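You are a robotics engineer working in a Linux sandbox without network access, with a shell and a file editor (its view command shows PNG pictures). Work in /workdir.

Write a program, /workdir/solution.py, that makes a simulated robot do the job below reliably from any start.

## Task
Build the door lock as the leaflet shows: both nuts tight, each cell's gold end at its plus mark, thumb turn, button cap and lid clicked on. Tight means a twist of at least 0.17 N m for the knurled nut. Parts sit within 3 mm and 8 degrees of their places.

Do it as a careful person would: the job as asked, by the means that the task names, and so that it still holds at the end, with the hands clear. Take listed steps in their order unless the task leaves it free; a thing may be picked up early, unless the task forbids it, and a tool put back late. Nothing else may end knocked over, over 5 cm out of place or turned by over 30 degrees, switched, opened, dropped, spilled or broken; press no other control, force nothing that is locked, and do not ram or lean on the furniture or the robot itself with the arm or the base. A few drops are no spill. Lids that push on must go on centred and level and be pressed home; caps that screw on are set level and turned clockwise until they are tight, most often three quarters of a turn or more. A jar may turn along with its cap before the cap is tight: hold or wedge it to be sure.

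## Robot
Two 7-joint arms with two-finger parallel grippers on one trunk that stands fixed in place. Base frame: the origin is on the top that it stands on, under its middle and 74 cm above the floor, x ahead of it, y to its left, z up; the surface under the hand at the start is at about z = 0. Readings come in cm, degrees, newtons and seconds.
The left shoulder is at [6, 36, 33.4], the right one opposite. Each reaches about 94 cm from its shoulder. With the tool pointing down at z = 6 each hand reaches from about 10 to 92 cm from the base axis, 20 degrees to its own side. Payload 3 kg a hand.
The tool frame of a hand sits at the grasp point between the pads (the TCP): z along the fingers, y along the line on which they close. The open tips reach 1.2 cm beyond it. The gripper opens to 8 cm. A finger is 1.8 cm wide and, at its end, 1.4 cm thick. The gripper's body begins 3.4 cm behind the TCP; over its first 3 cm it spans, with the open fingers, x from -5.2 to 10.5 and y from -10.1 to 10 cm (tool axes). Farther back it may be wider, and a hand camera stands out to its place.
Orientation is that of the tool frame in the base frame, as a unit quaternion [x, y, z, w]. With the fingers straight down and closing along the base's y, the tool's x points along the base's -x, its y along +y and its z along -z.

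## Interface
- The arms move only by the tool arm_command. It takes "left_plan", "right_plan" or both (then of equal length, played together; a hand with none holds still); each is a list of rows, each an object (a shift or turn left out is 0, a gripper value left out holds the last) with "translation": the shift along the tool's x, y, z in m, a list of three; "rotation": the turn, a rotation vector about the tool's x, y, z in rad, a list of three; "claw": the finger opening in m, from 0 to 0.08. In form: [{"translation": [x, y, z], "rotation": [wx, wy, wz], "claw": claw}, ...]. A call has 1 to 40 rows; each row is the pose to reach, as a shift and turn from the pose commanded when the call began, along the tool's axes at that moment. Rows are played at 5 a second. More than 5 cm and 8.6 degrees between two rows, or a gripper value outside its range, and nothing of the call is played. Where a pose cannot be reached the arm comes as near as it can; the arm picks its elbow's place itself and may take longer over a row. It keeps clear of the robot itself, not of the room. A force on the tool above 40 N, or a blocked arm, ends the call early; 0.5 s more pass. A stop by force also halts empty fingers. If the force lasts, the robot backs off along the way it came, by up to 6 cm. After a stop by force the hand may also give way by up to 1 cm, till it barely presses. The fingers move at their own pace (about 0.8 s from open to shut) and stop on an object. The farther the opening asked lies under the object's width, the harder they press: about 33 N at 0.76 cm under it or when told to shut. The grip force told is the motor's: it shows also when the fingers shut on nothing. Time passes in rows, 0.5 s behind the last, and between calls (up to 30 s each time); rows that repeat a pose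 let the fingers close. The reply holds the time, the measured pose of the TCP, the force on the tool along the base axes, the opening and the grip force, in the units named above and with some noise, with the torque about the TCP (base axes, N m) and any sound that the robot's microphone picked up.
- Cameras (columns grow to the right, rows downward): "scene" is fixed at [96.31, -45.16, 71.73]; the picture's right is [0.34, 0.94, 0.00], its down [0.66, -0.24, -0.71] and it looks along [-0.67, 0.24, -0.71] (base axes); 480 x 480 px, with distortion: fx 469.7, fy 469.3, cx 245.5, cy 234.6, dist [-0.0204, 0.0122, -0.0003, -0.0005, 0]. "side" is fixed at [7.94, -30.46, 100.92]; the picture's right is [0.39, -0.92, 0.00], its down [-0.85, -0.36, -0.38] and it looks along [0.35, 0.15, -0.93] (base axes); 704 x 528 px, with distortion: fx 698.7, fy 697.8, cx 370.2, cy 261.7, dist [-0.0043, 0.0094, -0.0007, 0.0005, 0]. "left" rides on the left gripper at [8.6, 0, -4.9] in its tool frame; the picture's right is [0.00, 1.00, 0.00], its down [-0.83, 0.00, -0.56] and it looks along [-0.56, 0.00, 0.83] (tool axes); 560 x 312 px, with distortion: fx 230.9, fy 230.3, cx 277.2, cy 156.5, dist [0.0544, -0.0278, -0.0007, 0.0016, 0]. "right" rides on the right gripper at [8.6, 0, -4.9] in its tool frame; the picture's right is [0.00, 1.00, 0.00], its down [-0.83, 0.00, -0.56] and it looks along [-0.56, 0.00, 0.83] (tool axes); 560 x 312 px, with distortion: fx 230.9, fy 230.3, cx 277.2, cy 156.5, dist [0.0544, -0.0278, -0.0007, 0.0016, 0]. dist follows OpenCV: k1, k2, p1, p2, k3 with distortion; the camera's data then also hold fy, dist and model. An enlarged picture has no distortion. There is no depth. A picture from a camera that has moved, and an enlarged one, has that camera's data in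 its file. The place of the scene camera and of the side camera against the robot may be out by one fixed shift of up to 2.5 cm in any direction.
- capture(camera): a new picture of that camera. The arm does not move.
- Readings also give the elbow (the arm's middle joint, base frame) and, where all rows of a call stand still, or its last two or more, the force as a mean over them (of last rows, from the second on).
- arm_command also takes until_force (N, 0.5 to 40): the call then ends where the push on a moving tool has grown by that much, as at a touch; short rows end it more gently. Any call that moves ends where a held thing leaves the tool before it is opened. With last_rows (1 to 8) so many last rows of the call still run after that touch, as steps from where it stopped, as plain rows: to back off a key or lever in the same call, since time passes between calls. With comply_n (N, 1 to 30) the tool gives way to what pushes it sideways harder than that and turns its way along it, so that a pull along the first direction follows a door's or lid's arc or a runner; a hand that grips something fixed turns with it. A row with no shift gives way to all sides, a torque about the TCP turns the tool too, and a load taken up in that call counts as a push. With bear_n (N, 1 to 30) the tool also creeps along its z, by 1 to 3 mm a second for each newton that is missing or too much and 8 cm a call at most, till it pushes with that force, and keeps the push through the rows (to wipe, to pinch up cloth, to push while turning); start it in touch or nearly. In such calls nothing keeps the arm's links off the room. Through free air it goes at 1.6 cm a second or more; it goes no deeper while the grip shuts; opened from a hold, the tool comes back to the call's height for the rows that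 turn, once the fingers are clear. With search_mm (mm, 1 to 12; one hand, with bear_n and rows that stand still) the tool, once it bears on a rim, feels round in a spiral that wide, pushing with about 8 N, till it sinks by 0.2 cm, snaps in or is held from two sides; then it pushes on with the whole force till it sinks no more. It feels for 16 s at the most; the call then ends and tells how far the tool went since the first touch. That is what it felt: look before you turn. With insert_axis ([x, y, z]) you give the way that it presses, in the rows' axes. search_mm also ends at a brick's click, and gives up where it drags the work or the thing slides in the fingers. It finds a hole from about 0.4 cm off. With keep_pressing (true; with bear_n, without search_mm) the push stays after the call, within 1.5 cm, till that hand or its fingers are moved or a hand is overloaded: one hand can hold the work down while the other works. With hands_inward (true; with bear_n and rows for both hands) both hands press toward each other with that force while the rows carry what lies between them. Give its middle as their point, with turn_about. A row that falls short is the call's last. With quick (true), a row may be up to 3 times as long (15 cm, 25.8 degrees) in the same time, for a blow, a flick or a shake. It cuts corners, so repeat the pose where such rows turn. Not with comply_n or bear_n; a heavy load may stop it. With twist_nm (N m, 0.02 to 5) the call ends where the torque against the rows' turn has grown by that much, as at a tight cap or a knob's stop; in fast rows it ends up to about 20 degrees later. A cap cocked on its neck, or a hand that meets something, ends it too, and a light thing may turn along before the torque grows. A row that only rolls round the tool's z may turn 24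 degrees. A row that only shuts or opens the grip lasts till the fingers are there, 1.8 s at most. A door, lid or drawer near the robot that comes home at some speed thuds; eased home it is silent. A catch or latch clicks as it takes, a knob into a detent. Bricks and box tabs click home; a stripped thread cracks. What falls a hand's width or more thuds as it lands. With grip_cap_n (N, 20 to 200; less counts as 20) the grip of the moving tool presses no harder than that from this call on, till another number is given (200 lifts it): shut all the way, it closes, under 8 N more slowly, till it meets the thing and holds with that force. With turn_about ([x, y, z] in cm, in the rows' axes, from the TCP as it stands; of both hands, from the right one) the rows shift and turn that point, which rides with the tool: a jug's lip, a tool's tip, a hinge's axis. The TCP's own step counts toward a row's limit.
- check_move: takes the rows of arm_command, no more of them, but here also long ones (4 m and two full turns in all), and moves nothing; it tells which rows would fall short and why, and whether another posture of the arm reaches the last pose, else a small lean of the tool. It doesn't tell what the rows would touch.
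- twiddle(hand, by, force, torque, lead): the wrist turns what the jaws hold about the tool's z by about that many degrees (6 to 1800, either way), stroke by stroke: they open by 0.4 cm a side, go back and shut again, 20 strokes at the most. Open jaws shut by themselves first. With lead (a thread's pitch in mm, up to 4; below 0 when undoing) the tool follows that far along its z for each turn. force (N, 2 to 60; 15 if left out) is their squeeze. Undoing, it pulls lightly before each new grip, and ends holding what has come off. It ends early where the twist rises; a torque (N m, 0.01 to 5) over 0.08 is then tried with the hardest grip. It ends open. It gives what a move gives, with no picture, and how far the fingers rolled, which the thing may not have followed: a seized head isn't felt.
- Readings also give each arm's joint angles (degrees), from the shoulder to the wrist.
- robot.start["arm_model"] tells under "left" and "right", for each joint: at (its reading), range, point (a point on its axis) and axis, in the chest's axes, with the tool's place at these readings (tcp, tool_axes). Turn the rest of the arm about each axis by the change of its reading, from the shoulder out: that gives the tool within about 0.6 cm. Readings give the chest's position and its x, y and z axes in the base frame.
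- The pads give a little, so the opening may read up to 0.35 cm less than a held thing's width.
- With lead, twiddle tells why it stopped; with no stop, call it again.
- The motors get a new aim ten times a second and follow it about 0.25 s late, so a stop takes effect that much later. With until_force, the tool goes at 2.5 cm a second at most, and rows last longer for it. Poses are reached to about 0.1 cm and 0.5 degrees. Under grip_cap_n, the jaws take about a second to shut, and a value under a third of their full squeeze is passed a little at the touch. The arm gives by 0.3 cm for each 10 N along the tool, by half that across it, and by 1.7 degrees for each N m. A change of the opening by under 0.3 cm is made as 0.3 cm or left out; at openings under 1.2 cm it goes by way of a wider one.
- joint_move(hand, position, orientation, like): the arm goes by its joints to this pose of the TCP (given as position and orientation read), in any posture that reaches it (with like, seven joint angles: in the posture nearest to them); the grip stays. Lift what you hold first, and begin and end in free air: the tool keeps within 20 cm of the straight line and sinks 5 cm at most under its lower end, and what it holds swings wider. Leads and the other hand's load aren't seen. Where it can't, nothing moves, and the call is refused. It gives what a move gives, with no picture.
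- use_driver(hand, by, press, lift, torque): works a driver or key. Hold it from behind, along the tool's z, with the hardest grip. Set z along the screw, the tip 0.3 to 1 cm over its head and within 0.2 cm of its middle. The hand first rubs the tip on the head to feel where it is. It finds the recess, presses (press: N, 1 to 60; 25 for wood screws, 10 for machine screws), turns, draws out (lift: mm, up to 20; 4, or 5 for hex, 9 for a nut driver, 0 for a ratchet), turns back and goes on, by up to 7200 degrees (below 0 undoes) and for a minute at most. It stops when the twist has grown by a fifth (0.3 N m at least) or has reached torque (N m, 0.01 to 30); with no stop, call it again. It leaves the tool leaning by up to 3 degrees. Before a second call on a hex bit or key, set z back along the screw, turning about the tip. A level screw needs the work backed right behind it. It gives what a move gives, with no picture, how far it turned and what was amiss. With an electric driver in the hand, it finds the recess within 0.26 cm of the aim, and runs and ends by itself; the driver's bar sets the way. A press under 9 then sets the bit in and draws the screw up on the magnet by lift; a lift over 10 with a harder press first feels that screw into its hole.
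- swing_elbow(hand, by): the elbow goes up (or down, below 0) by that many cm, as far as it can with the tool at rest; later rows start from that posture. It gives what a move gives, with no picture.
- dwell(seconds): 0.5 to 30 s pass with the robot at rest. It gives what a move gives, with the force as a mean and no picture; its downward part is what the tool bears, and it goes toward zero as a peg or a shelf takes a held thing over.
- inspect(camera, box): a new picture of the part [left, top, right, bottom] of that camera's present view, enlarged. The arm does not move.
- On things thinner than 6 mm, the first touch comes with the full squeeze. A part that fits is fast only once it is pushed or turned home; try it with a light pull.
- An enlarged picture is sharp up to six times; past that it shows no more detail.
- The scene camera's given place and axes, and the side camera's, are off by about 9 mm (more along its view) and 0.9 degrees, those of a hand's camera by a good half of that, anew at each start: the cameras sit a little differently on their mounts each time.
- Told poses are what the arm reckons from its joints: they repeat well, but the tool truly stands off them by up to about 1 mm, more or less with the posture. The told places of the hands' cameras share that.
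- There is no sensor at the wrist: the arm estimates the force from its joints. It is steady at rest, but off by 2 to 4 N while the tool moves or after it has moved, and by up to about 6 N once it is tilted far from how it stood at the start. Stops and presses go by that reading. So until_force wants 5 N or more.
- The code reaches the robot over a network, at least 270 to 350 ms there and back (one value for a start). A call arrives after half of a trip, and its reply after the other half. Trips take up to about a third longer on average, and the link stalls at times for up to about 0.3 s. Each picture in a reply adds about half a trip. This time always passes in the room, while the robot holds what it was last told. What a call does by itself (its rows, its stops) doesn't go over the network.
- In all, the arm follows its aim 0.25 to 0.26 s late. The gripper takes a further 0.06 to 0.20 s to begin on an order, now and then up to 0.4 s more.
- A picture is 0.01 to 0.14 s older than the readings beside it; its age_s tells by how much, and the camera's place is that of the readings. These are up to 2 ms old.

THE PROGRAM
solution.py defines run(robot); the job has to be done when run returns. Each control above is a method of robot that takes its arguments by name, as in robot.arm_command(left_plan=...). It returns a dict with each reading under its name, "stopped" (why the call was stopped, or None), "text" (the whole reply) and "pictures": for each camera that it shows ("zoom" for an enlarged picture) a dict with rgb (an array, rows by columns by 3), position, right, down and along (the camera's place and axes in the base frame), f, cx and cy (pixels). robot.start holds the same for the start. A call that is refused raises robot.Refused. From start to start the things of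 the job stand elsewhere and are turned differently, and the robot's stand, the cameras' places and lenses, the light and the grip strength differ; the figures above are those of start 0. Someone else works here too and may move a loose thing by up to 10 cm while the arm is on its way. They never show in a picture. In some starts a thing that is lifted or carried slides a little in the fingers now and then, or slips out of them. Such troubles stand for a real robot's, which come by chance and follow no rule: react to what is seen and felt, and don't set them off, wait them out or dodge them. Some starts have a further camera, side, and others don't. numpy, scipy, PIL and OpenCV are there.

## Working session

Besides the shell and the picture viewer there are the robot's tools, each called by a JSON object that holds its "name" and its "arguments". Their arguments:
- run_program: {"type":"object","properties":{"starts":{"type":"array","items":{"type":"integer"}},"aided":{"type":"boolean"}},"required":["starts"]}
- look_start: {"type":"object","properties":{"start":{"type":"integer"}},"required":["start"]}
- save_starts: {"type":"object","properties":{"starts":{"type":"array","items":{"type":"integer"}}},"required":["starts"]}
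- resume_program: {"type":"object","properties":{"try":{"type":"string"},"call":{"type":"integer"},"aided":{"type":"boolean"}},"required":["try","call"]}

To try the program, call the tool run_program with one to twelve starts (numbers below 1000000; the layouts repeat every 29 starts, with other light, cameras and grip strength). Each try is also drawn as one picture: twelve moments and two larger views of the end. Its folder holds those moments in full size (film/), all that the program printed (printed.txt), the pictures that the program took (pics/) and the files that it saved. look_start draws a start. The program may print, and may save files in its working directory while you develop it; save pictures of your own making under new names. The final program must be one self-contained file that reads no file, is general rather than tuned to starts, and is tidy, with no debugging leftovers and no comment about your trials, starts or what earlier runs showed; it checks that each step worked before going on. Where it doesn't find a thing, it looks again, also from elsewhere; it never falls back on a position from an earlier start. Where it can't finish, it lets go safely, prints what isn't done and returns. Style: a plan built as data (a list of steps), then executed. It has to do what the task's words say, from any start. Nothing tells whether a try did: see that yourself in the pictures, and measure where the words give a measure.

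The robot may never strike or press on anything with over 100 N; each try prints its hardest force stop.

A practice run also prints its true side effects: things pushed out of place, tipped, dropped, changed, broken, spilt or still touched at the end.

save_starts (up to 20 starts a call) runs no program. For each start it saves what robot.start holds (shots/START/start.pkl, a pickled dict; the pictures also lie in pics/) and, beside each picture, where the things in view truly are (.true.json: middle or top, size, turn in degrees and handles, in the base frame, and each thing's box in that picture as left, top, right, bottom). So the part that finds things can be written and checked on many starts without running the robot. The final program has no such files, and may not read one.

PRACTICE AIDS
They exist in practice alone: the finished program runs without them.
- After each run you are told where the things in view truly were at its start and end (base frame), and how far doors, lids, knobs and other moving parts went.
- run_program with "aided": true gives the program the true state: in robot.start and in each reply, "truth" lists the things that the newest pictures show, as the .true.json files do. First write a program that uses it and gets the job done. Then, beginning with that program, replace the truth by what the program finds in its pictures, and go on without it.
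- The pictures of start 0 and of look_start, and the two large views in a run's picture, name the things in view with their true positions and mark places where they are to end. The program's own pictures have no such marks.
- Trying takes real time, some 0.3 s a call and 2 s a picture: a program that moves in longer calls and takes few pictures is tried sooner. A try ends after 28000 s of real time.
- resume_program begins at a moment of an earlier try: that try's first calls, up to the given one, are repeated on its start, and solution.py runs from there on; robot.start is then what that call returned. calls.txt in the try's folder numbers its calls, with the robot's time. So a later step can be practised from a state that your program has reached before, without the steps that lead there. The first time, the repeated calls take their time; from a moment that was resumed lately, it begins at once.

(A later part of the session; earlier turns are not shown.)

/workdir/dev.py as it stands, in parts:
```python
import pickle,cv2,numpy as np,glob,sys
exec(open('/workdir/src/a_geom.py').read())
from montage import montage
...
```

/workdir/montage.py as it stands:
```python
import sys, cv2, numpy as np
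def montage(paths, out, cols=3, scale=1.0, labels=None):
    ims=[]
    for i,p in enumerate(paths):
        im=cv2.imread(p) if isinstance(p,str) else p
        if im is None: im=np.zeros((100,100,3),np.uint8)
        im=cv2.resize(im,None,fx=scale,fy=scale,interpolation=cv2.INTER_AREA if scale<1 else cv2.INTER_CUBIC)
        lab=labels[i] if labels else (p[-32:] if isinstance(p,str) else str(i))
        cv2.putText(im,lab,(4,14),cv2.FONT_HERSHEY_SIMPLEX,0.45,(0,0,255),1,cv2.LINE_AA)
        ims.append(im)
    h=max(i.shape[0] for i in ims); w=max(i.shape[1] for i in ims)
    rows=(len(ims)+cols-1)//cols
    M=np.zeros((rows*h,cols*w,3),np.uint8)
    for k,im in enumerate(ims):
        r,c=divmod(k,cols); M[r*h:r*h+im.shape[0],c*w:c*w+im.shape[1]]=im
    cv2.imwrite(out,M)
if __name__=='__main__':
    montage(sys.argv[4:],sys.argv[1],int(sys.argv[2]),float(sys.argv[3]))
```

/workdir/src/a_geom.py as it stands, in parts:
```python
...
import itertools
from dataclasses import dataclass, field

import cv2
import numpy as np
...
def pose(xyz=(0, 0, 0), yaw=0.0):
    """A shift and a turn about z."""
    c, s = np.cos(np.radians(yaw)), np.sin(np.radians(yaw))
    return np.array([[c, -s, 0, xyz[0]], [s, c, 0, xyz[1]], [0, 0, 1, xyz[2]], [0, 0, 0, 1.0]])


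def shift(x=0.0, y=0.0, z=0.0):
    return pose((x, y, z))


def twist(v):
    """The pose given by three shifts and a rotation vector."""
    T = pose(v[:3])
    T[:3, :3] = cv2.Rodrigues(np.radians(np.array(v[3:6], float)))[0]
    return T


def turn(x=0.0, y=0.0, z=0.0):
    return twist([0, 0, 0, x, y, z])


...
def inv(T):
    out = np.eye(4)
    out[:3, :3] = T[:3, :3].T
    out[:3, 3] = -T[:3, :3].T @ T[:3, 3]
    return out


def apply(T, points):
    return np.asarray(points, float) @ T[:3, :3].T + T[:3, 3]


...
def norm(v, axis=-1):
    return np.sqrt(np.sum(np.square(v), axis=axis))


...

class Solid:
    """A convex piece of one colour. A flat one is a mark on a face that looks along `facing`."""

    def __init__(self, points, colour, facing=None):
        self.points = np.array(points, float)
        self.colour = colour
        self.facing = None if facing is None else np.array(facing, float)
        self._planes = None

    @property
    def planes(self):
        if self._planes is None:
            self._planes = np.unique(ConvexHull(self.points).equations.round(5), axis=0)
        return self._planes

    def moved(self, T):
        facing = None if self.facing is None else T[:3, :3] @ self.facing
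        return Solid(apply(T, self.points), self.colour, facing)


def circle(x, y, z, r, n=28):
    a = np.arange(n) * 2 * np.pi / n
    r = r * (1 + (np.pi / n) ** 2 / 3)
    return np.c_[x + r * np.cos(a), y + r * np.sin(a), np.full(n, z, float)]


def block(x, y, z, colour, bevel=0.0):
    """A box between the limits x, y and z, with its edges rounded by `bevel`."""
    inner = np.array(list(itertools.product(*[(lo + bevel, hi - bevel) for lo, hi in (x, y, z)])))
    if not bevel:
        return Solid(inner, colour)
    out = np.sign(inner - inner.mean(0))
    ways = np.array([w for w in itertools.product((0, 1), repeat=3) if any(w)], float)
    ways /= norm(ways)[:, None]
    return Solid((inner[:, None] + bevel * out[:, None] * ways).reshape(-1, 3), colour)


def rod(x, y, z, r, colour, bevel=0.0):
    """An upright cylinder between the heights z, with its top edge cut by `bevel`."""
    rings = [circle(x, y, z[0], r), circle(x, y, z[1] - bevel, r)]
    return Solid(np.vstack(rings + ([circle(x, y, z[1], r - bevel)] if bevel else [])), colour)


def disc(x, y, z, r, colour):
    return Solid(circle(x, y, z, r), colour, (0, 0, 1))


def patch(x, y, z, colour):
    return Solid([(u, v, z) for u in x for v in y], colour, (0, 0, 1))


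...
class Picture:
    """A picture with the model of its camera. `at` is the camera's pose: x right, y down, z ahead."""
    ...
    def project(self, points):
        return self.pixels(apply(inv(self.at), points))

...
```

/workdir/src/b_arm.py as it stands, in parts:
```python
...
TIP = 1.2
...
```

View /workdir/view/a.png

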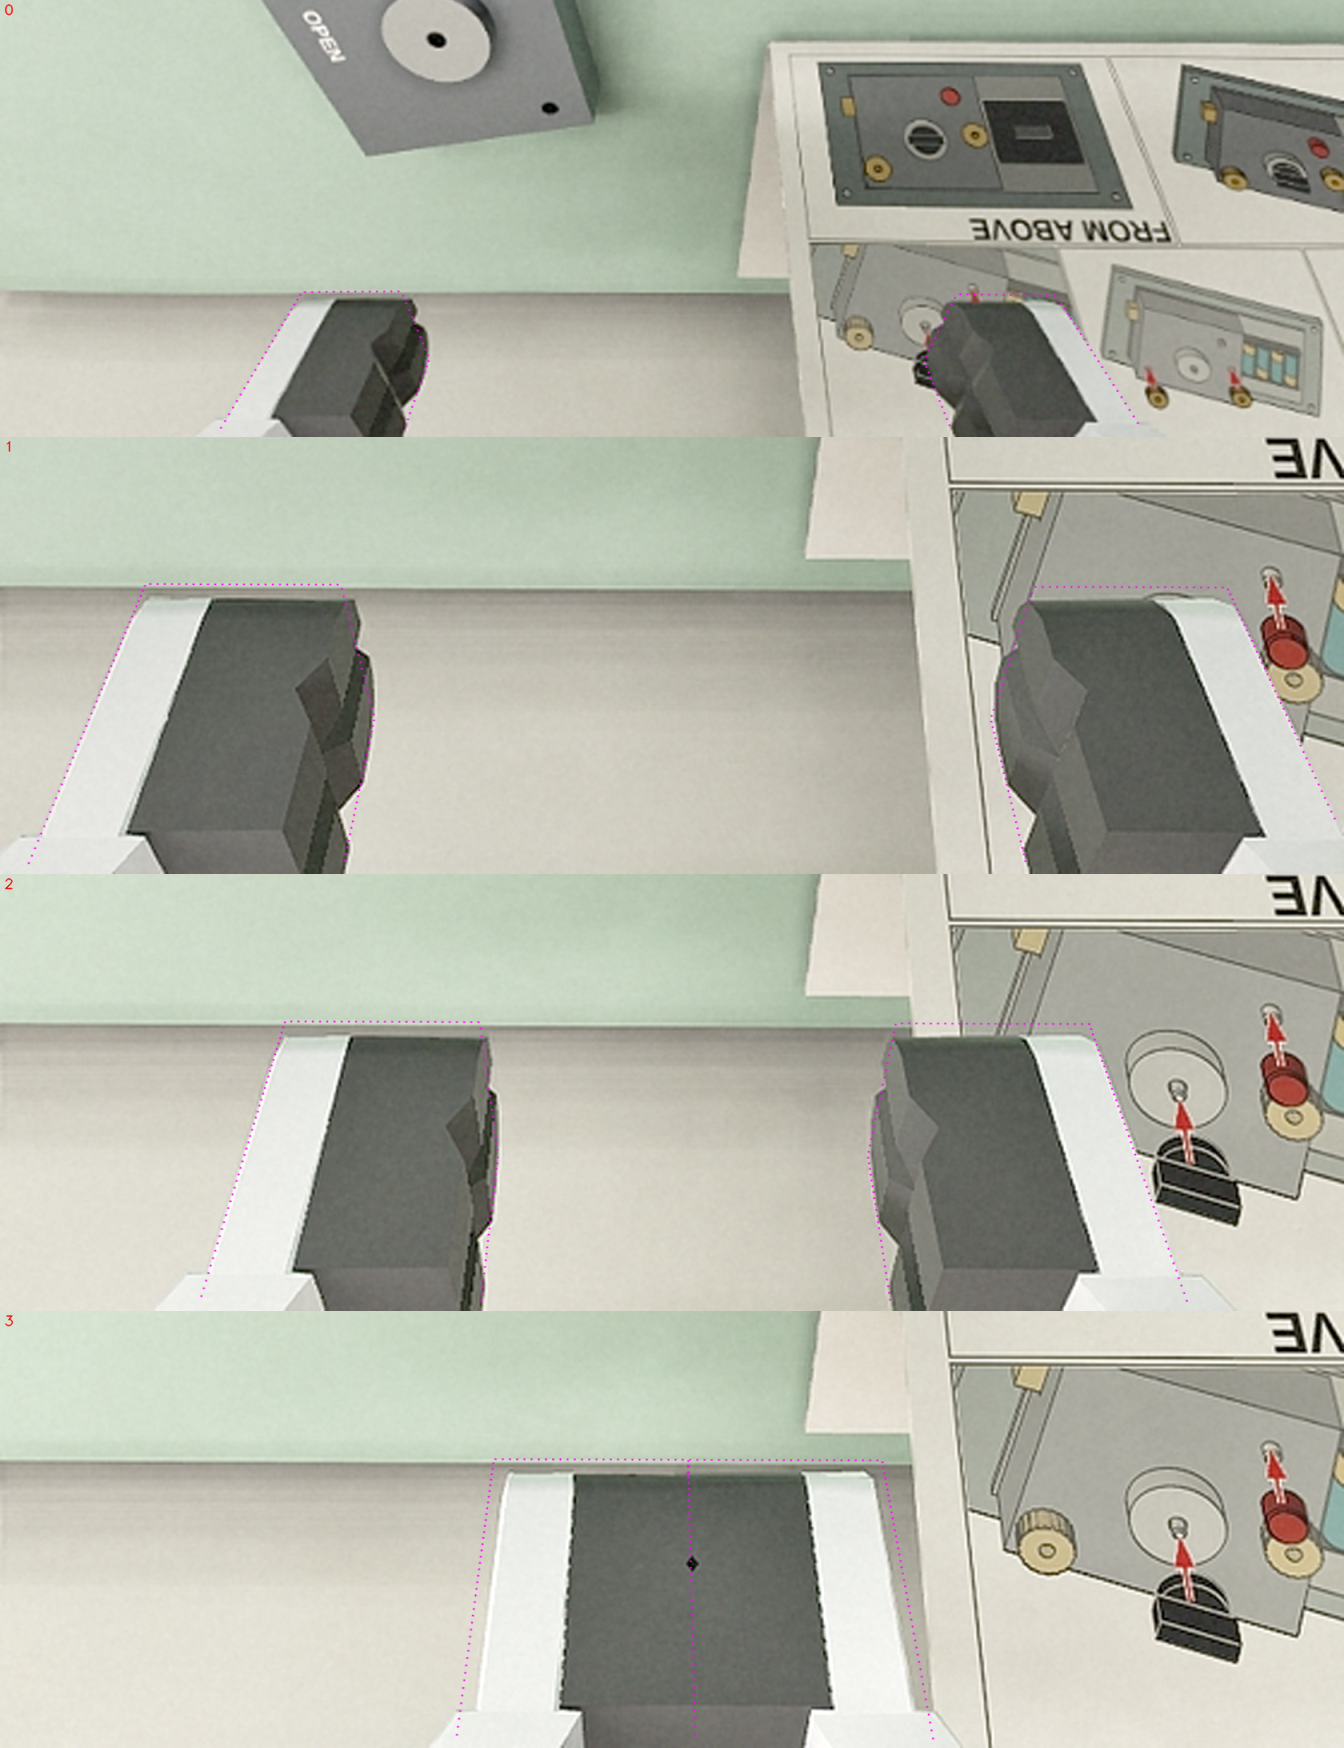

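```bash
cd /workdir; cat > src/d_shapes.py <<'E'


# ---------------------------------------------------------------- the lock and its parts
# A part's frame lies on its underside. The base's frame lies on the table, x toward the bolt, y toward the leaflet.

DECK = 1.57
SLOTS = (-9.0, -7.2, -5.4, -3.6)
STUDS = ((-0.7, 0.5), (9.3, 4.0))
SPINDLE, POST, RING, BOLT_PIN, CRADLE = (4.2, 1.0), (7.1, 1.7), (6.8, 4.25), (6.4, -2.4), (1.0, 3.2)
STEM = (-3.5, -3.6)


def slab(x, y, z, colour, side=None):
    """A box whose top face shows as a face of its own."""
    return [block(x, y, z, colour if side is None else side), patch(x, y, z[1], colour)]


def peg(x, y, z, r, colour, bevel=0.0, side=None):
    return [rod(x, y, z, r, colour if side is None else side, bevel), disc(x, y, z[1], r - bevel, colour)]


def roller(axis, span, z, r, colour):
    """A cylinder that lies along x (axis 0) or y (axis 1) at height z."""
    return rod(0, 0, span, r, colour).moved(shift(z=z) @ (turn(x=-90) if axis else turn(y=90)))


def base_shape():
    solids = [block((-13.12, 13.6), (-7.38, 7.38), (0, 1.2), 'grey', 0.1)]
    solids += slab((-10.7, 10.7), (-5.9, 5.9), (1.2, DECK), 'steel', '')
    solids += [rod(x, y, (1.2, 1.28), 0.37, '') for x in (-12.17, 12.6) for y in (-6.4, 6.4)]
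    solids += [patch((-10.04, -2.55), (-2.55, 2.55), DECK, 'black')]
    solids += [block((x - 0.15, x + 0.15), (-2.55, 2.55), (DECK, 2.2), 'black') for x in np.arange(-9.9, -2, 1.8)]
    for side in (-1, 1):
        section = ((2.95, DECK), (2.95, 2.56), (2.55, DECK), (2.55, 2.26))
        solids.append(Solid([(x, side * y, z) for x in (-10.04, -2.55) for y, z in section], 'black'))
        solids.append(block((9.0, 9.94), sorted(BOLT_PIN[1] + side * np.array([1.05, 1.35])), (DECK, 2.12), ''))
        end = CRADLE[0] + side * np.array([1.75, 1.45, 0.8])
        solids.append(block(sorted(end[:2]), (1.95, 4.45), (DECK, 1.92), 'black'))
        solids += [block(sorted(end[1:]), y, (DECK, 1.92), 'black') for y in ((1.95, 2.25), (4.15, 4.45))]
        x = 1.3 + side * 1.9
        solids += [rod(x, -4.4, (DECK, 2.12), 0.4, 'gold'), rod(x, -4.4, (2.12, 2.86), 0.17, 'gold', 0.05)]
    solids += [rod(*RING, (DECK, 1.95), 1.05, 'black'), disc(*RING, 1.95, 0.75, '')]
    solids += [block((-0.3, 2.9), (-2.2, -1.7), (DECK, 2.12), 'black')]
    solids += peg(*BOLT_PIN, (DECK, 2.62), 0.3, '', 0.1)
    for at, collar, step, r, top in [(STUDS[0], 0.42, 4.58, 0.295, 5.84), (STUDS[1], 0.42, 4.58, 0.295, 5.84),
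                                     (SPINDLE, 0.6, 2.12, 0.295, 6.64), (POST, 0.5, 2.12, 0.245, 3.85)]:
        solids += [rod(*at, (DECK, step), collar, '')] + peg(*at, (step, top), r, '', 0.1)
    return solids


def plus_mark(slot, end):
    return patch((SLOTS[slot] - 0.73, SLOTS[slot] + 0.73), (0.87 * end, 2.5 * end), DECK + 0.01, 'gold')


def gear_shape(root, hub, bore, colour):
    return ([Solid(rod(0, 0, (0, 0.55), root + 0.13, colour).points, colour, sharp=False), disc(0, 0, 0.6, root, colour)]
            + peg(0, 0, (0.6, 1.6), hub, colour) + [disc(0, 0, 1.6, bore, '')])


def finger_marks(opening):
    """The sides of both fingers that face the camera, in the tool frame."""
    return [Solid([(0.87, side * (opening / 2 + y), z) for y in span for z in (-0.545, 1.115)], colour, (1, 0, 0))
            for side in (-1, 1) for span, colour in (((0.0, 0.936), 'black'), ((0.936, 1.433), 'white'))]


def hand_boxes(opening, closing_to=None):
    """Boxes (low and high corner, tool frame) round fingers, body and camera."""
    inner = (opening if closing_to is None else closing_to) / 2
    boxes = [((-3.2, -10.3, -13), (3.2, 10.3, -3.4)), ((-5.3, -3, -13), (-3.2, 3, -5.2)),
             ((6.3, -2.3, -9), (11, 2.3, -3.6))]
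    for x, thick, z in ((0.9, 1.44, (-0.55, TIP)), (1.07, 1.9, (-1.6, -0.55)), (1.07, 2.65, (-3.4, -1.6))):
        boxes += [((-x, inner, z[0]), (x, opening / 2 + thick, z[1])), ((-x, -opening / 2 - thick, z[0]), (x, -inner, z[1]))]
    return np.array(boxes, float)


def finger_solids(opening):
    return [block(*box.T, '') for box in hand_boxes(opening)[3:]]


@dataclass
class Grip:
    """Where the fingertips come to on a part, the width there, and the turns of the hand that suit."""
    tips: tuple
    width: float
    yaws: tuple = (0, 180)


@dataclass
class Kind:
    """A kind of part. It looks the same when turned by `period`; the first grip is the one for fitting it."""
    name: str
    solids: list
    period: float = 360
    grips: tuple = ()

    @cached_property
    def points(self):
        return np.vstack([s.points for s in self.solids])

    @cached_property
    def radius(self):
        return norm(self.points[:, :2]).max()

    @cached_property
    def height(self):
        return self.points[:, 2].max()

    @cached_property
    def skin(self):
        """Points all over the surface."""
        return np.vstack([s.skin(0.25 + self.radius / 40) for s in self.solids if s.facing is None])


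ROUND = 15
BASE = Kind('base', base_shape())
CELL = Kind('cell', [roller(1, (-2.5, 0.9), 0.7, 0.7, 'teal'), roller(1, (0.9, 2.36), 0.7, 0.7, 'gold'),
                     roller(1, (2.36, 2.5), 0.7, 0.22, '')],
            360, (Grip((0, 0, 0.55), 5.0), Grip((0, 0, 0.3), 1.4, (90, 270)),
                  Grip((0, 1.4, 0.3), 1.4, (90, 270)), Grip((0, -1.4, 0.3), 1.4, (90, 270))))
BUZZER = Kind('buzzer', [rod(0, 0, (0, 1.3), 0.69, 'black'), disc(0, 0, 1.3, 0.14, '')],
              ROUND, (Grip((0, 0, 0.6), 1.4, (0,)),))
BOLT = Kind('bolt', slab((-3.17, 1.86), (-1, 1), (0, 1.2), 'steel', '')
            + [block((1.86, 3.2), (-0.98, 0.98), (0, 1.3), 'gold', 0.2), disc(-2.14, 0, 1.2, 0.38, '')],
            360, (Grip((-0.5, 0, 0.6), 2.0), Grip((1.5, 0, 0.4), 2.0), Grip((-2, 0, 0.4), 2.0)))
BOARD = Kind('board', slab((-2.49, 2.49), (-1.79, 1.79), (0, 0.17), 'board')
             + [block((-0.95, 0.95), (-0.9, 0.5), (0.17, 1.6), 'blue', 0.08),
                block((1.55, 2.24), (0.2, 1.4), (0.17, 0.67), 'white'),
                block((-2.15, -1.25), (0.35, 1.25), (0.17, 0.33), 'black')]
             + [disc(x, -1.18, 0.17, 0.26, '') for x in (-1.9, 1.9)],
             360, (Grip((0, -0.2, 0.55), 1.4), Grip((0, -0.2, 0.85), 1.9, (90, 270))))
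MOTOR = Kind('motor', [block((-1.4, 1.4), (-0.89, 0.89), (0, 1.7), '', 0.28),
                       patch((-0.6, 1.1), (-0.6, 0.6), 1.7, 'steel', False), patch((-1.19, -0.6), (-0.6, 0.6), 1.71, 'red'),
                       roller(0, (1.4, 2.0), 0.88, 0.15, ''), roller(0, (2.0, 3.63), 0.88, 0.36, 'white')],
             360, (Grip((0.1, 0, 0.7), 1.8),))
LARGE_GEAR = Kind('large gear', gear_shape(1.65, 0.85, 0.34, 'white'), ROUND, (Grip((0, 0, 0.78), 1.7, (0,)),))
SMALL_GEAR = Kind('small gear', gear_shape(1.07, 0.65, 0.29, 'orange'), ROUND, (Grip((0, 0, 0.82), 1.3, (0,)),))
COVER = Kind('cover', slab((-6.29, 6.29), (-5.79, 5.79), (0, 3.4), 'steel', '')
             + peg(-0.1, 1, (3.4, 4.5), 2.1, 'steel', side='') + [disc(-0.1, 1, 4.5, 0.38, 'hole')]
             + [disc(x - 4.3, y, 3.4, 0.4, 'hole') for x, y in STUDS] + peg(*STEM, (3.4, 4.0), 0.4, 'white', 0.08),
             360, (Grip((-0.1, 1, 3.58), 4.2, tuple(range(0, 360, 15))),))
NUT = Kind('nut', [rod(0, 0, (0, 0.37), 0.7, ''), rod(0, 0, (0.37, 1.36), 1.21, 'gold'),
                   disc(0, 0, 1.4, 1.17, 'gold'), disc(0, 0, 1.4, 0.33, '')],
           ROUND, (Grip((0, 0, 0.55), 2.4, (0,)),))
CAP = Kind('button cap', peg(0, 0, (0, 1.2), 0.945, 'red', 0.1), ROUND, (Grip((0, 0, 0.4), 1.9, (0,)),))
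TURN = Kind('thumb turn', [rod(0, 0, (0, 0.7), 1.49, 'black'), block((-1.69, 1.69), (-0.445, 0.445), (0.67, 2.2), 'black', 0.28)],
            180, (Grip((0, 0, 0.95), 0.9, (0,)), Grip((0, 0, 1.0), 3.4, (90,))))
LID = Kind('lid', [block((-4.14, 4.14), (-3.34, 3.34), (-0.1, 2.19), 'black', 0.28),
                   block((-1.7, 1.7), (-0.6, 0.6), (2.0, 3.2), 'grey', 0.2)],
           180, (Grip((0, 0, 2.38), 1.2, (0,)), Grip((0, 0, 2.38), 3.4, (90,))))
E
python - <<'E'
s=open('/workdir/src/a_geom.py').read()
s=s.replace("from dataclasses import dataclass, field\n","from dataclasses import dataclass\nfrom functools import cached_property\n")
old=s[s.index("class Solid:"):s.index("def circle(")]
new='''class Solid:
    """A convex piece of one colour. A flat one is a mark on a face that looks along `facing`.

    The outline of a piece that is not `sharp` does not show as a clean edge.
    """

    def __init__(self, points, colour, facing=None, sharp=True):
        self.points = np.array(points, float)
        self.colour, self.sharp = colour, sharp
        self.facing = None if facing is None else np.array(facing, float)
        self._planes = None

    @property
    def planes(self):
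        if self._planes is None:
            self._planes = np.unique(ConvexHull(self.points).equations.round(5), axis=0)
        return self._planes

    def moved(self, T):
        facing = None if self.facing is None else T[:3, :3] @ self.facing
        out = Solid(apply(T, self.points), self.colour, facing, self.sharp)
        if facing is None:
            out._planes = self.planes @ inv(T)
        return out

    def skin(self, spacing):
        """Points on the surface, about `spacing` apart."""
        found = []
        for a, b, c in self.points[ConvexHull(self.points).simplices]:
            n = int(max(norm(b - a), norm(c - a)) / spacing * 1.5) + 1
            u, v = np.nonzero(np.add.outer(np.arange(n + 1), np.arange(n + 1)) <= n)
            found.append(a + np.outer(u / n, b - a) + np.outer(v / n, c - a))
        found = np.vstack(found)
        found = found[np.argsort(-norm(found - self.points.mean(0)))]
        return found[np.unique(np.round(found / spacing), axis=0, return_index=True)[1]]


'''
s=s.replace(old,new)
s=s.replace('''def patch(x, y, z, colour):
    return Solid([(u, v, z) for u in x for v in y], colour, (0, 0, 1))''','''def patch(x, y, z, colour, sharp=True):
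    return Solid([(u, v, z) for u in x for v in y], colour, (0, 0, 1), sharp)''')
open('/workdir/src/a_geom.py','w').write(s)
E
cat > lib.py <<'E'
import glob,pickle,sys,json,time
for _f in sorted(glob.glob('/workdir/src/?_*.py')): exec(compile(open(_f).read(),_f,'exec'))
from montage import montage
from truth import things as _things
KIND={'dead bolt':BOLT,'round buzzer':BUZZER,'worm motor':MOTOR,'large gear':LARGE_GEAR,'small gear':SMALL_GEAR,'circuit board':BOARD,'lock cover':COVER,'teal cell':CELL,'knurled nut':NUT,'thumb turn':TURN,'red button cap':CAP,'battery lid':LID}
def true_pose(t):
    k=KIND[t['name']]; T=pose((*t['centre'][:2],t['centre'][2]-t['size'][2]/2 if t['centre'][2]-t['size'][2]/2>.12 else 0),t['yaw'])
    return T@shift(-1.22+.1) if k is MOTOR else T
def true_things(s):
    th=_things(s); th=th.values() if isinstance(th,dict) else th
    return [(KIND[t['name']],true_pose(t)) for t in th if t['name'] in KIND]
def start(s): return pickle.load(open(f'/workdir/shots/{s}/start.pkl','rb'))
E
cat truth.py; python -c "
from lib import *
print([(k.name,len(k.skin)) for k in list(KIND.values())+[BASE]]); print([(k.name,T[:3,3].round(1)) for k,T in true_things(3)])"
```

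```text
import json,glob,pickle
def things(s):
    out={}
    for f in sorted(glob.glob(f'/workdir/shots/{s}/pics/*.true.json')):
        for t in json.load(open(f))['things']:
            out[(t['name'],tuple(t['centre']))]=t
    return list(out.values())
if __name__=='__main__':
    for s in range(40):
        d=pickle.load(open(f'shots/{s}/start.pkl','rb'))
        T=things(s)
        print(s,len(T),list(d['pictures']),d['left_position'],d['right_position'],d['left_orientation'],d['right_orientation'])
        for t in sorted(T,key=lambda t:t['name']):
            if s<3 or t['tilt'] or t['foot_top_z'][0]>0.05: print('    ',{k:v for k,v in t.items() if k!='box'})
[('bolt', 496), ('buzzer', 170), ('motor', 270), ('large gear', 438), ('small gear', 268), ('board', 564), ('cover', 2319), ('cell', 312), ('nut', 276), ('thumb turn', 508), ('button cap', 162), ('lid', 1404), ('base', 3521)]
[('bolt', array([ 30.8, -29.8,   0. ])), ('buzzer', array([ 50.1, -40.6,   0. ])), ('motor', array([33.8,  7.6,  0. ])), ('large gear', array([18.9, 19.6,  0. ])), ('small gear', array([36.2, -8.4,  0. ])), ('board', array([ 12.3, -23.3,   0. ])), ('cover', array([ 65.8, -31.5,   0. ])), ('cell', array([20.3, -1.2,  0. ])), ('cell', array([15. , -5.9,  0. ])), ('cell', array([41. ,  4.9,  0. ])), ('cell', array([37. , -2.3,  0.5])), ('nut', array([ 48.2, -18.7,   0. ])), ('nut', array([ 50.5, -34.1,   0. ])), ('thumb turn', array([ 58.1, -15. ,   0. ])), ('button cap', array([ 45.8, -27.5,   0. ])), ('lid', array([43.8, -6.1,  0. ]))]
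```

```bash
cd /workdir; cat > colours.py <<'E'
from lib import *
import matplotlib; matplotlib.use('Agg'); import matplotlib.pyplot as plt
E
python -c "import matplotlib" 2>&1; cat > colours.py <<'E'
from lib import *
def table_colour(rgb):
    x=rgb[::3,::3].reshape(-1,3).astype('f4')+4; l=np.log(x)
    green=l[:,1]-(l[:,0]+l[:,2])/2
    ok=(green>0.07)&(green<0.45)&(x[:,1]>70)
    return np.median(x[ok],0),ok.mean()
def paint(pic,solids,T):
    lab=np.zeros((pic.height,pic.width),np.uint8)
    for k in sorted(range(len(solids)),key=lambda k:solids[k].points[:,2].max()+1e-3*(solids[k].facing is not None)):
        uv=pic.project(apply(T,solids[k].points)); cv2.fillConvexPoly(lab,cv2.convexHull((uv*16).astype('i4')),k+1,shift=4)
    return lab
def truecam(s,c):
    d=start(s)
    if c not in d['pictures']: return None,None
    p=Picture(d['pictures'][c]); th=[t for t in json.load(open(f'shots/{s}/pics/000_{c}.true.json'))['things'] if t['name'] in KIND]
    if len(th)<5: return None,None
    from scipy.optimize import least_squares
    def res(x):
        p.at=p.told@twist(x); r=[]
        for t in th:
            uv=p.project(apply(true_pose(t),KIND[t['name']].points)); b=np.array(t['box'])
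            r+=list((uv.min(0)+uv.max(0))/2-((b[:2]+b[2:])/2-.5))
        return np.r_[r,x*.3]
    x=least_squares(res,np.zeros(6),loss='soft_l1').x; res(x); return p,th
if __name__=='__main__':
    rows=[]
    for s in range(40):
        for c in('side','scene'):
            p,th=truecam(s,c)
            if p is None: continue
            tc,share=table_colour(p.rgb); 
            if s<14: print(s,c,tc,round(share,2),end=' | ')
            l=np.log((p.rgb.astype('f4')+4)/tc); F=np.dstack([l.mean(2),l[...,0]-l[...,1],l[...,2]-l[...,1]])
            for t in th:
                k=KIND[t['name']]; lab=paint(p,k.solids,true_pose(t))
                for col in {x.colour for x in k.solids}-{''}:
                    m=np.isin(lab,[i+1 for i,x in enumerate(k.solids) if x.colour==col]).astype('u1'); m=cv2.erode(m,np.ones((3,3)))>0
                    if m.sum()>=3: rows.append((k.name+':'+col,c,*np.median(F[m],0)))
    print()
    for n in sorted({r[0] for r in rows}):
        a=np.array([r[2:] for r in rows if r[0]==n]); print(f'{n:20s}',len(a),*[np.percentile(a[:,j],[3,15,50,85,97]).round(2) for j in range(3)])
E
python colours.py
```

```text
Traceback (most recent call last):
  File "<string>", line 1, in <module>
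    import matplotlib
ModuleNotFoundError: No module named 'matplotlib'
0 side [131. 159. 141.] 0.53 | 0 scene [151. 170. 152.] 0.52 | Traceback (most recent call last):
  File "/workdir/colours.py", line 29, in <module>
    p,th=truecam(s,c)
         ~~~~~~~^^^^^
  File "/workdir/colours.py", line 24, in truecam
    x=least_squares(res,np.zeros(6),loss='soft_l1').x; res(x); return p,th
      ~~~~~~~~~~~~~^^^^^^^^^^^^^^^^^^^^^^^^^^^^^^^^
    return func(*args, **kwargs)
    vector_fun = VectorFunction(
        fun_wrapped,
    ...<6 lines>...
        workers=workers
    )
    self._update_fun()
    ~~~~~~~~~~~~~~~~^^
    self.f = self.fun_wrapped(xp_copy(self.x))
             ~~~~~~~~~~~~~~~~^^^^^^^^^^^^^^^^^
    return np.atleast_1d(self.fun(x))
                         ~~~~~~~~^^^
    return self.f(x, *self.args, **self.kwargs)
           ~~~~~~^^^^^^^^^^^^^^^^^^^^^^^^^^^^^^
  File "/workdir/colours.py", line 21, in res
    uv=p.project(apply(true_pose(t),KIND[t['name']].points)); b=np.array(t['box'])
                                                                         ~^^^^^^^
KeyError: 'box'
```

```bash
cd /workdir; sed -i "s/if t\['name'\] in KIND\]$/if t['name'] in KIND and 'box' in t]/" colours.py; python colours.py
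```

```text
0 side [131. 159. 141.] 0.53 | 0 scene [151. 170. 152.] 0.52 | 1 side [121. 142. 121.] 0.52 | 1 scene [155. 170. 142.] 0.48 | 2 side [126. 147. 127.] 0.52 | 2 scene [157. 182. 156.] 0.63 | 3 side [116. 134. 113.] 0.38 | 3 scene [142. 163. 146.] 0.51 | 4 side [ 99. 124. 108.] 0.53 | 4 scene [158. 188. 170.] 0.59 | 5 side [138. 157. 133.] 0.45 | 5 scene [166. 190. 164.] 0.47 | 6 side [143. 172. 157.] 0.53 | 6 scene [145. 167. 155.] 0.36 | 7 side [124. 149. 133.] 0.48 | 7 scene [143. 170. 155.] 0.65 | 8 side [130. 152. 133.] 0.53 | 8 scene [141. 158. 133.] 0.49 | 9 side [110. 120.  99.] 0.39 | 9 scene [140. 161. 141.] 0.46 | 10 side [128. 153. 138.] 0.47 | 10 scene [124. 148. 140.] 0.38 | 11 side [129. 152. 132.] 0.5 | 11 scene [150. 171. 147.] 0.39 | 12 side [155. 184. 169.] 0.58 | 12 scene [145. 174. 162.] 0.51 | 13 side [147. 159. 130.] 0.64 | 13 scene [168. 181. 147.] 0.46 | 
board:black          66 [-2.57 -2.18 -1.75 -1.21 -0.56] [-1.2  -0.7  -0.22 -0.04  0.07] [-0.54 -0.25 -0.03  0.06  0.11]
board:blue           79 [-1.64 -1.07 -0.65 -0.47 -0.25] [-0.96 -0.69 -0.54 -0.29  0.04] [0.26 0.64 0.73 0.78 0.8 ]
board:board          79 [-1.8  -1.57 -1.34 -0.99 -0.51] [-1.29 -1.19 -1.   -0.36  0.04] [-0.52 -0.47 -0.38 -0.15  0.07]
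board:white          76 [-0.56  0.19  0.34  0.42  0.47] [0.07 0.11 0.13 0.16 0.18] [0.02 0.05 0.08 0.1  0.12]
bolt:gold            77 [-1.06 -0.76 -0.29  0.23  0.49] [0.11 0.17 0.27 0.35 0.38] [-0.91 -0.71 -0.54 -0.1   0.09]
bolt:steel           77 [-0.56 -0.35  0.03  0.44  0.56] [0.1  0.12 0.14 0.16 0.17] [0.04 0.07 0.1  0.14 0.17]
button cap:red       75 [-0.95 -0.76 -0.63 -0.52 -0.48] [0.87 1.1  1.26 1.34 1.4 ] [-0.16 -0.11 -0.06 -0.02  0.04]
buzzer:black         72 [-3.11 -2.65 -1.82 -1.28 -1.05] [-0.35 -0.18 -0.05  0.05  0.1 ] [-0.31 -0.17 -0.02  0.08  0.14]
cell:gold            317 [-0.96 -0.83 -0.64 -0.46 -0.2 ] [-0.68  0.24  0.33  0.39  0.42] [-1.21 -1.07 -0.88 -0.56  0.19]
cell:teal            317 [-1.04 -0.75 -0.58 -0.47 -0.39] [-0.94 -0.87 -0.76 -0.58  0.02] [-0.    0.16  0.19  0.21  0.22]
cover:hole           66 [-3.54 -3.39 -2.43 -1.    0.23] [-0.06  0.06  0.12  0.17  0.3 ] [-0.07  0.09  0.15  0.2   0.32]
cover:steel          77 [-0.73 -0.52 -0.32 -0.02  0.44] [0.08 0.1  0.11 0.13 0.16] [0.11 0.13 0.16 0.19 0.19]
cover:white          77 [-0.54  0.    0.34  0.51  0.59] [0.11 0.13 0.14 0.16 0.19] [0.07 0.09 0.1  0.13 0.16]
large gear:white     80 [-0.66 -0.05  0.18  0.29  0.35] [0.12 0.14 0.16 0.18 0.19] [0.01 0.03 0.06 0.08 0.09]
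lid:black            79 [-1.8  -1.62 -1.4  -1.27 -1.12] [0.04 0.07 0.11 0.14 0.16] [0.08 0.11 0.14 0.17 0.19]
lid:grey             79 [-1.17 -0.78 -0.55 -0.45 -0.41] [0.07 0.1  0.12 0.13 0.14] [0.13 0.14 0.16 0.18 0.19]
motor:red            59 [-0.84 -0.77 -0.66 -0.43 -0.26] [0.5  0.86 1.11 1.26 1.35] [-0.07 -0.04  0.01  0.06  0.09]
motor:steel          75 [-0.43 -0.22 -0.08  0.35  0.53] [0.07 0.12 0.14 0.15 0.17] [0.05 0.08 0.1  0.13 0.16]
motor:white          73 [-0.13  0.05  0.21  0.35  0.4 ] [0.11 0.12 0.14 0.16 0.18] [0.02 0.04 0.06 0.09 0.11]
nut:gold             152 [-1.12 -0.89 -0.38  0.02  0.47] [0.14 0.22 0.31 0.37 0.39] [-0.93 -0.8  -0.66 -0.45 -0.07]
small gear:orange    79 [-1.31 -1.16 -0.85 -0.6  -0.5 ] [0.59 0.67 0.73 0.8  0.83] [-1.21 -1.08 -0.9  -0.61 -0.42]
thumb turn:black     79 [-2.59 -2.38 -1.88 -1.6  -1.36] [-0.1  -0.03  0.05  0.1   0.14] [-0.03  0.03  0.09  0.14  0.17]
```

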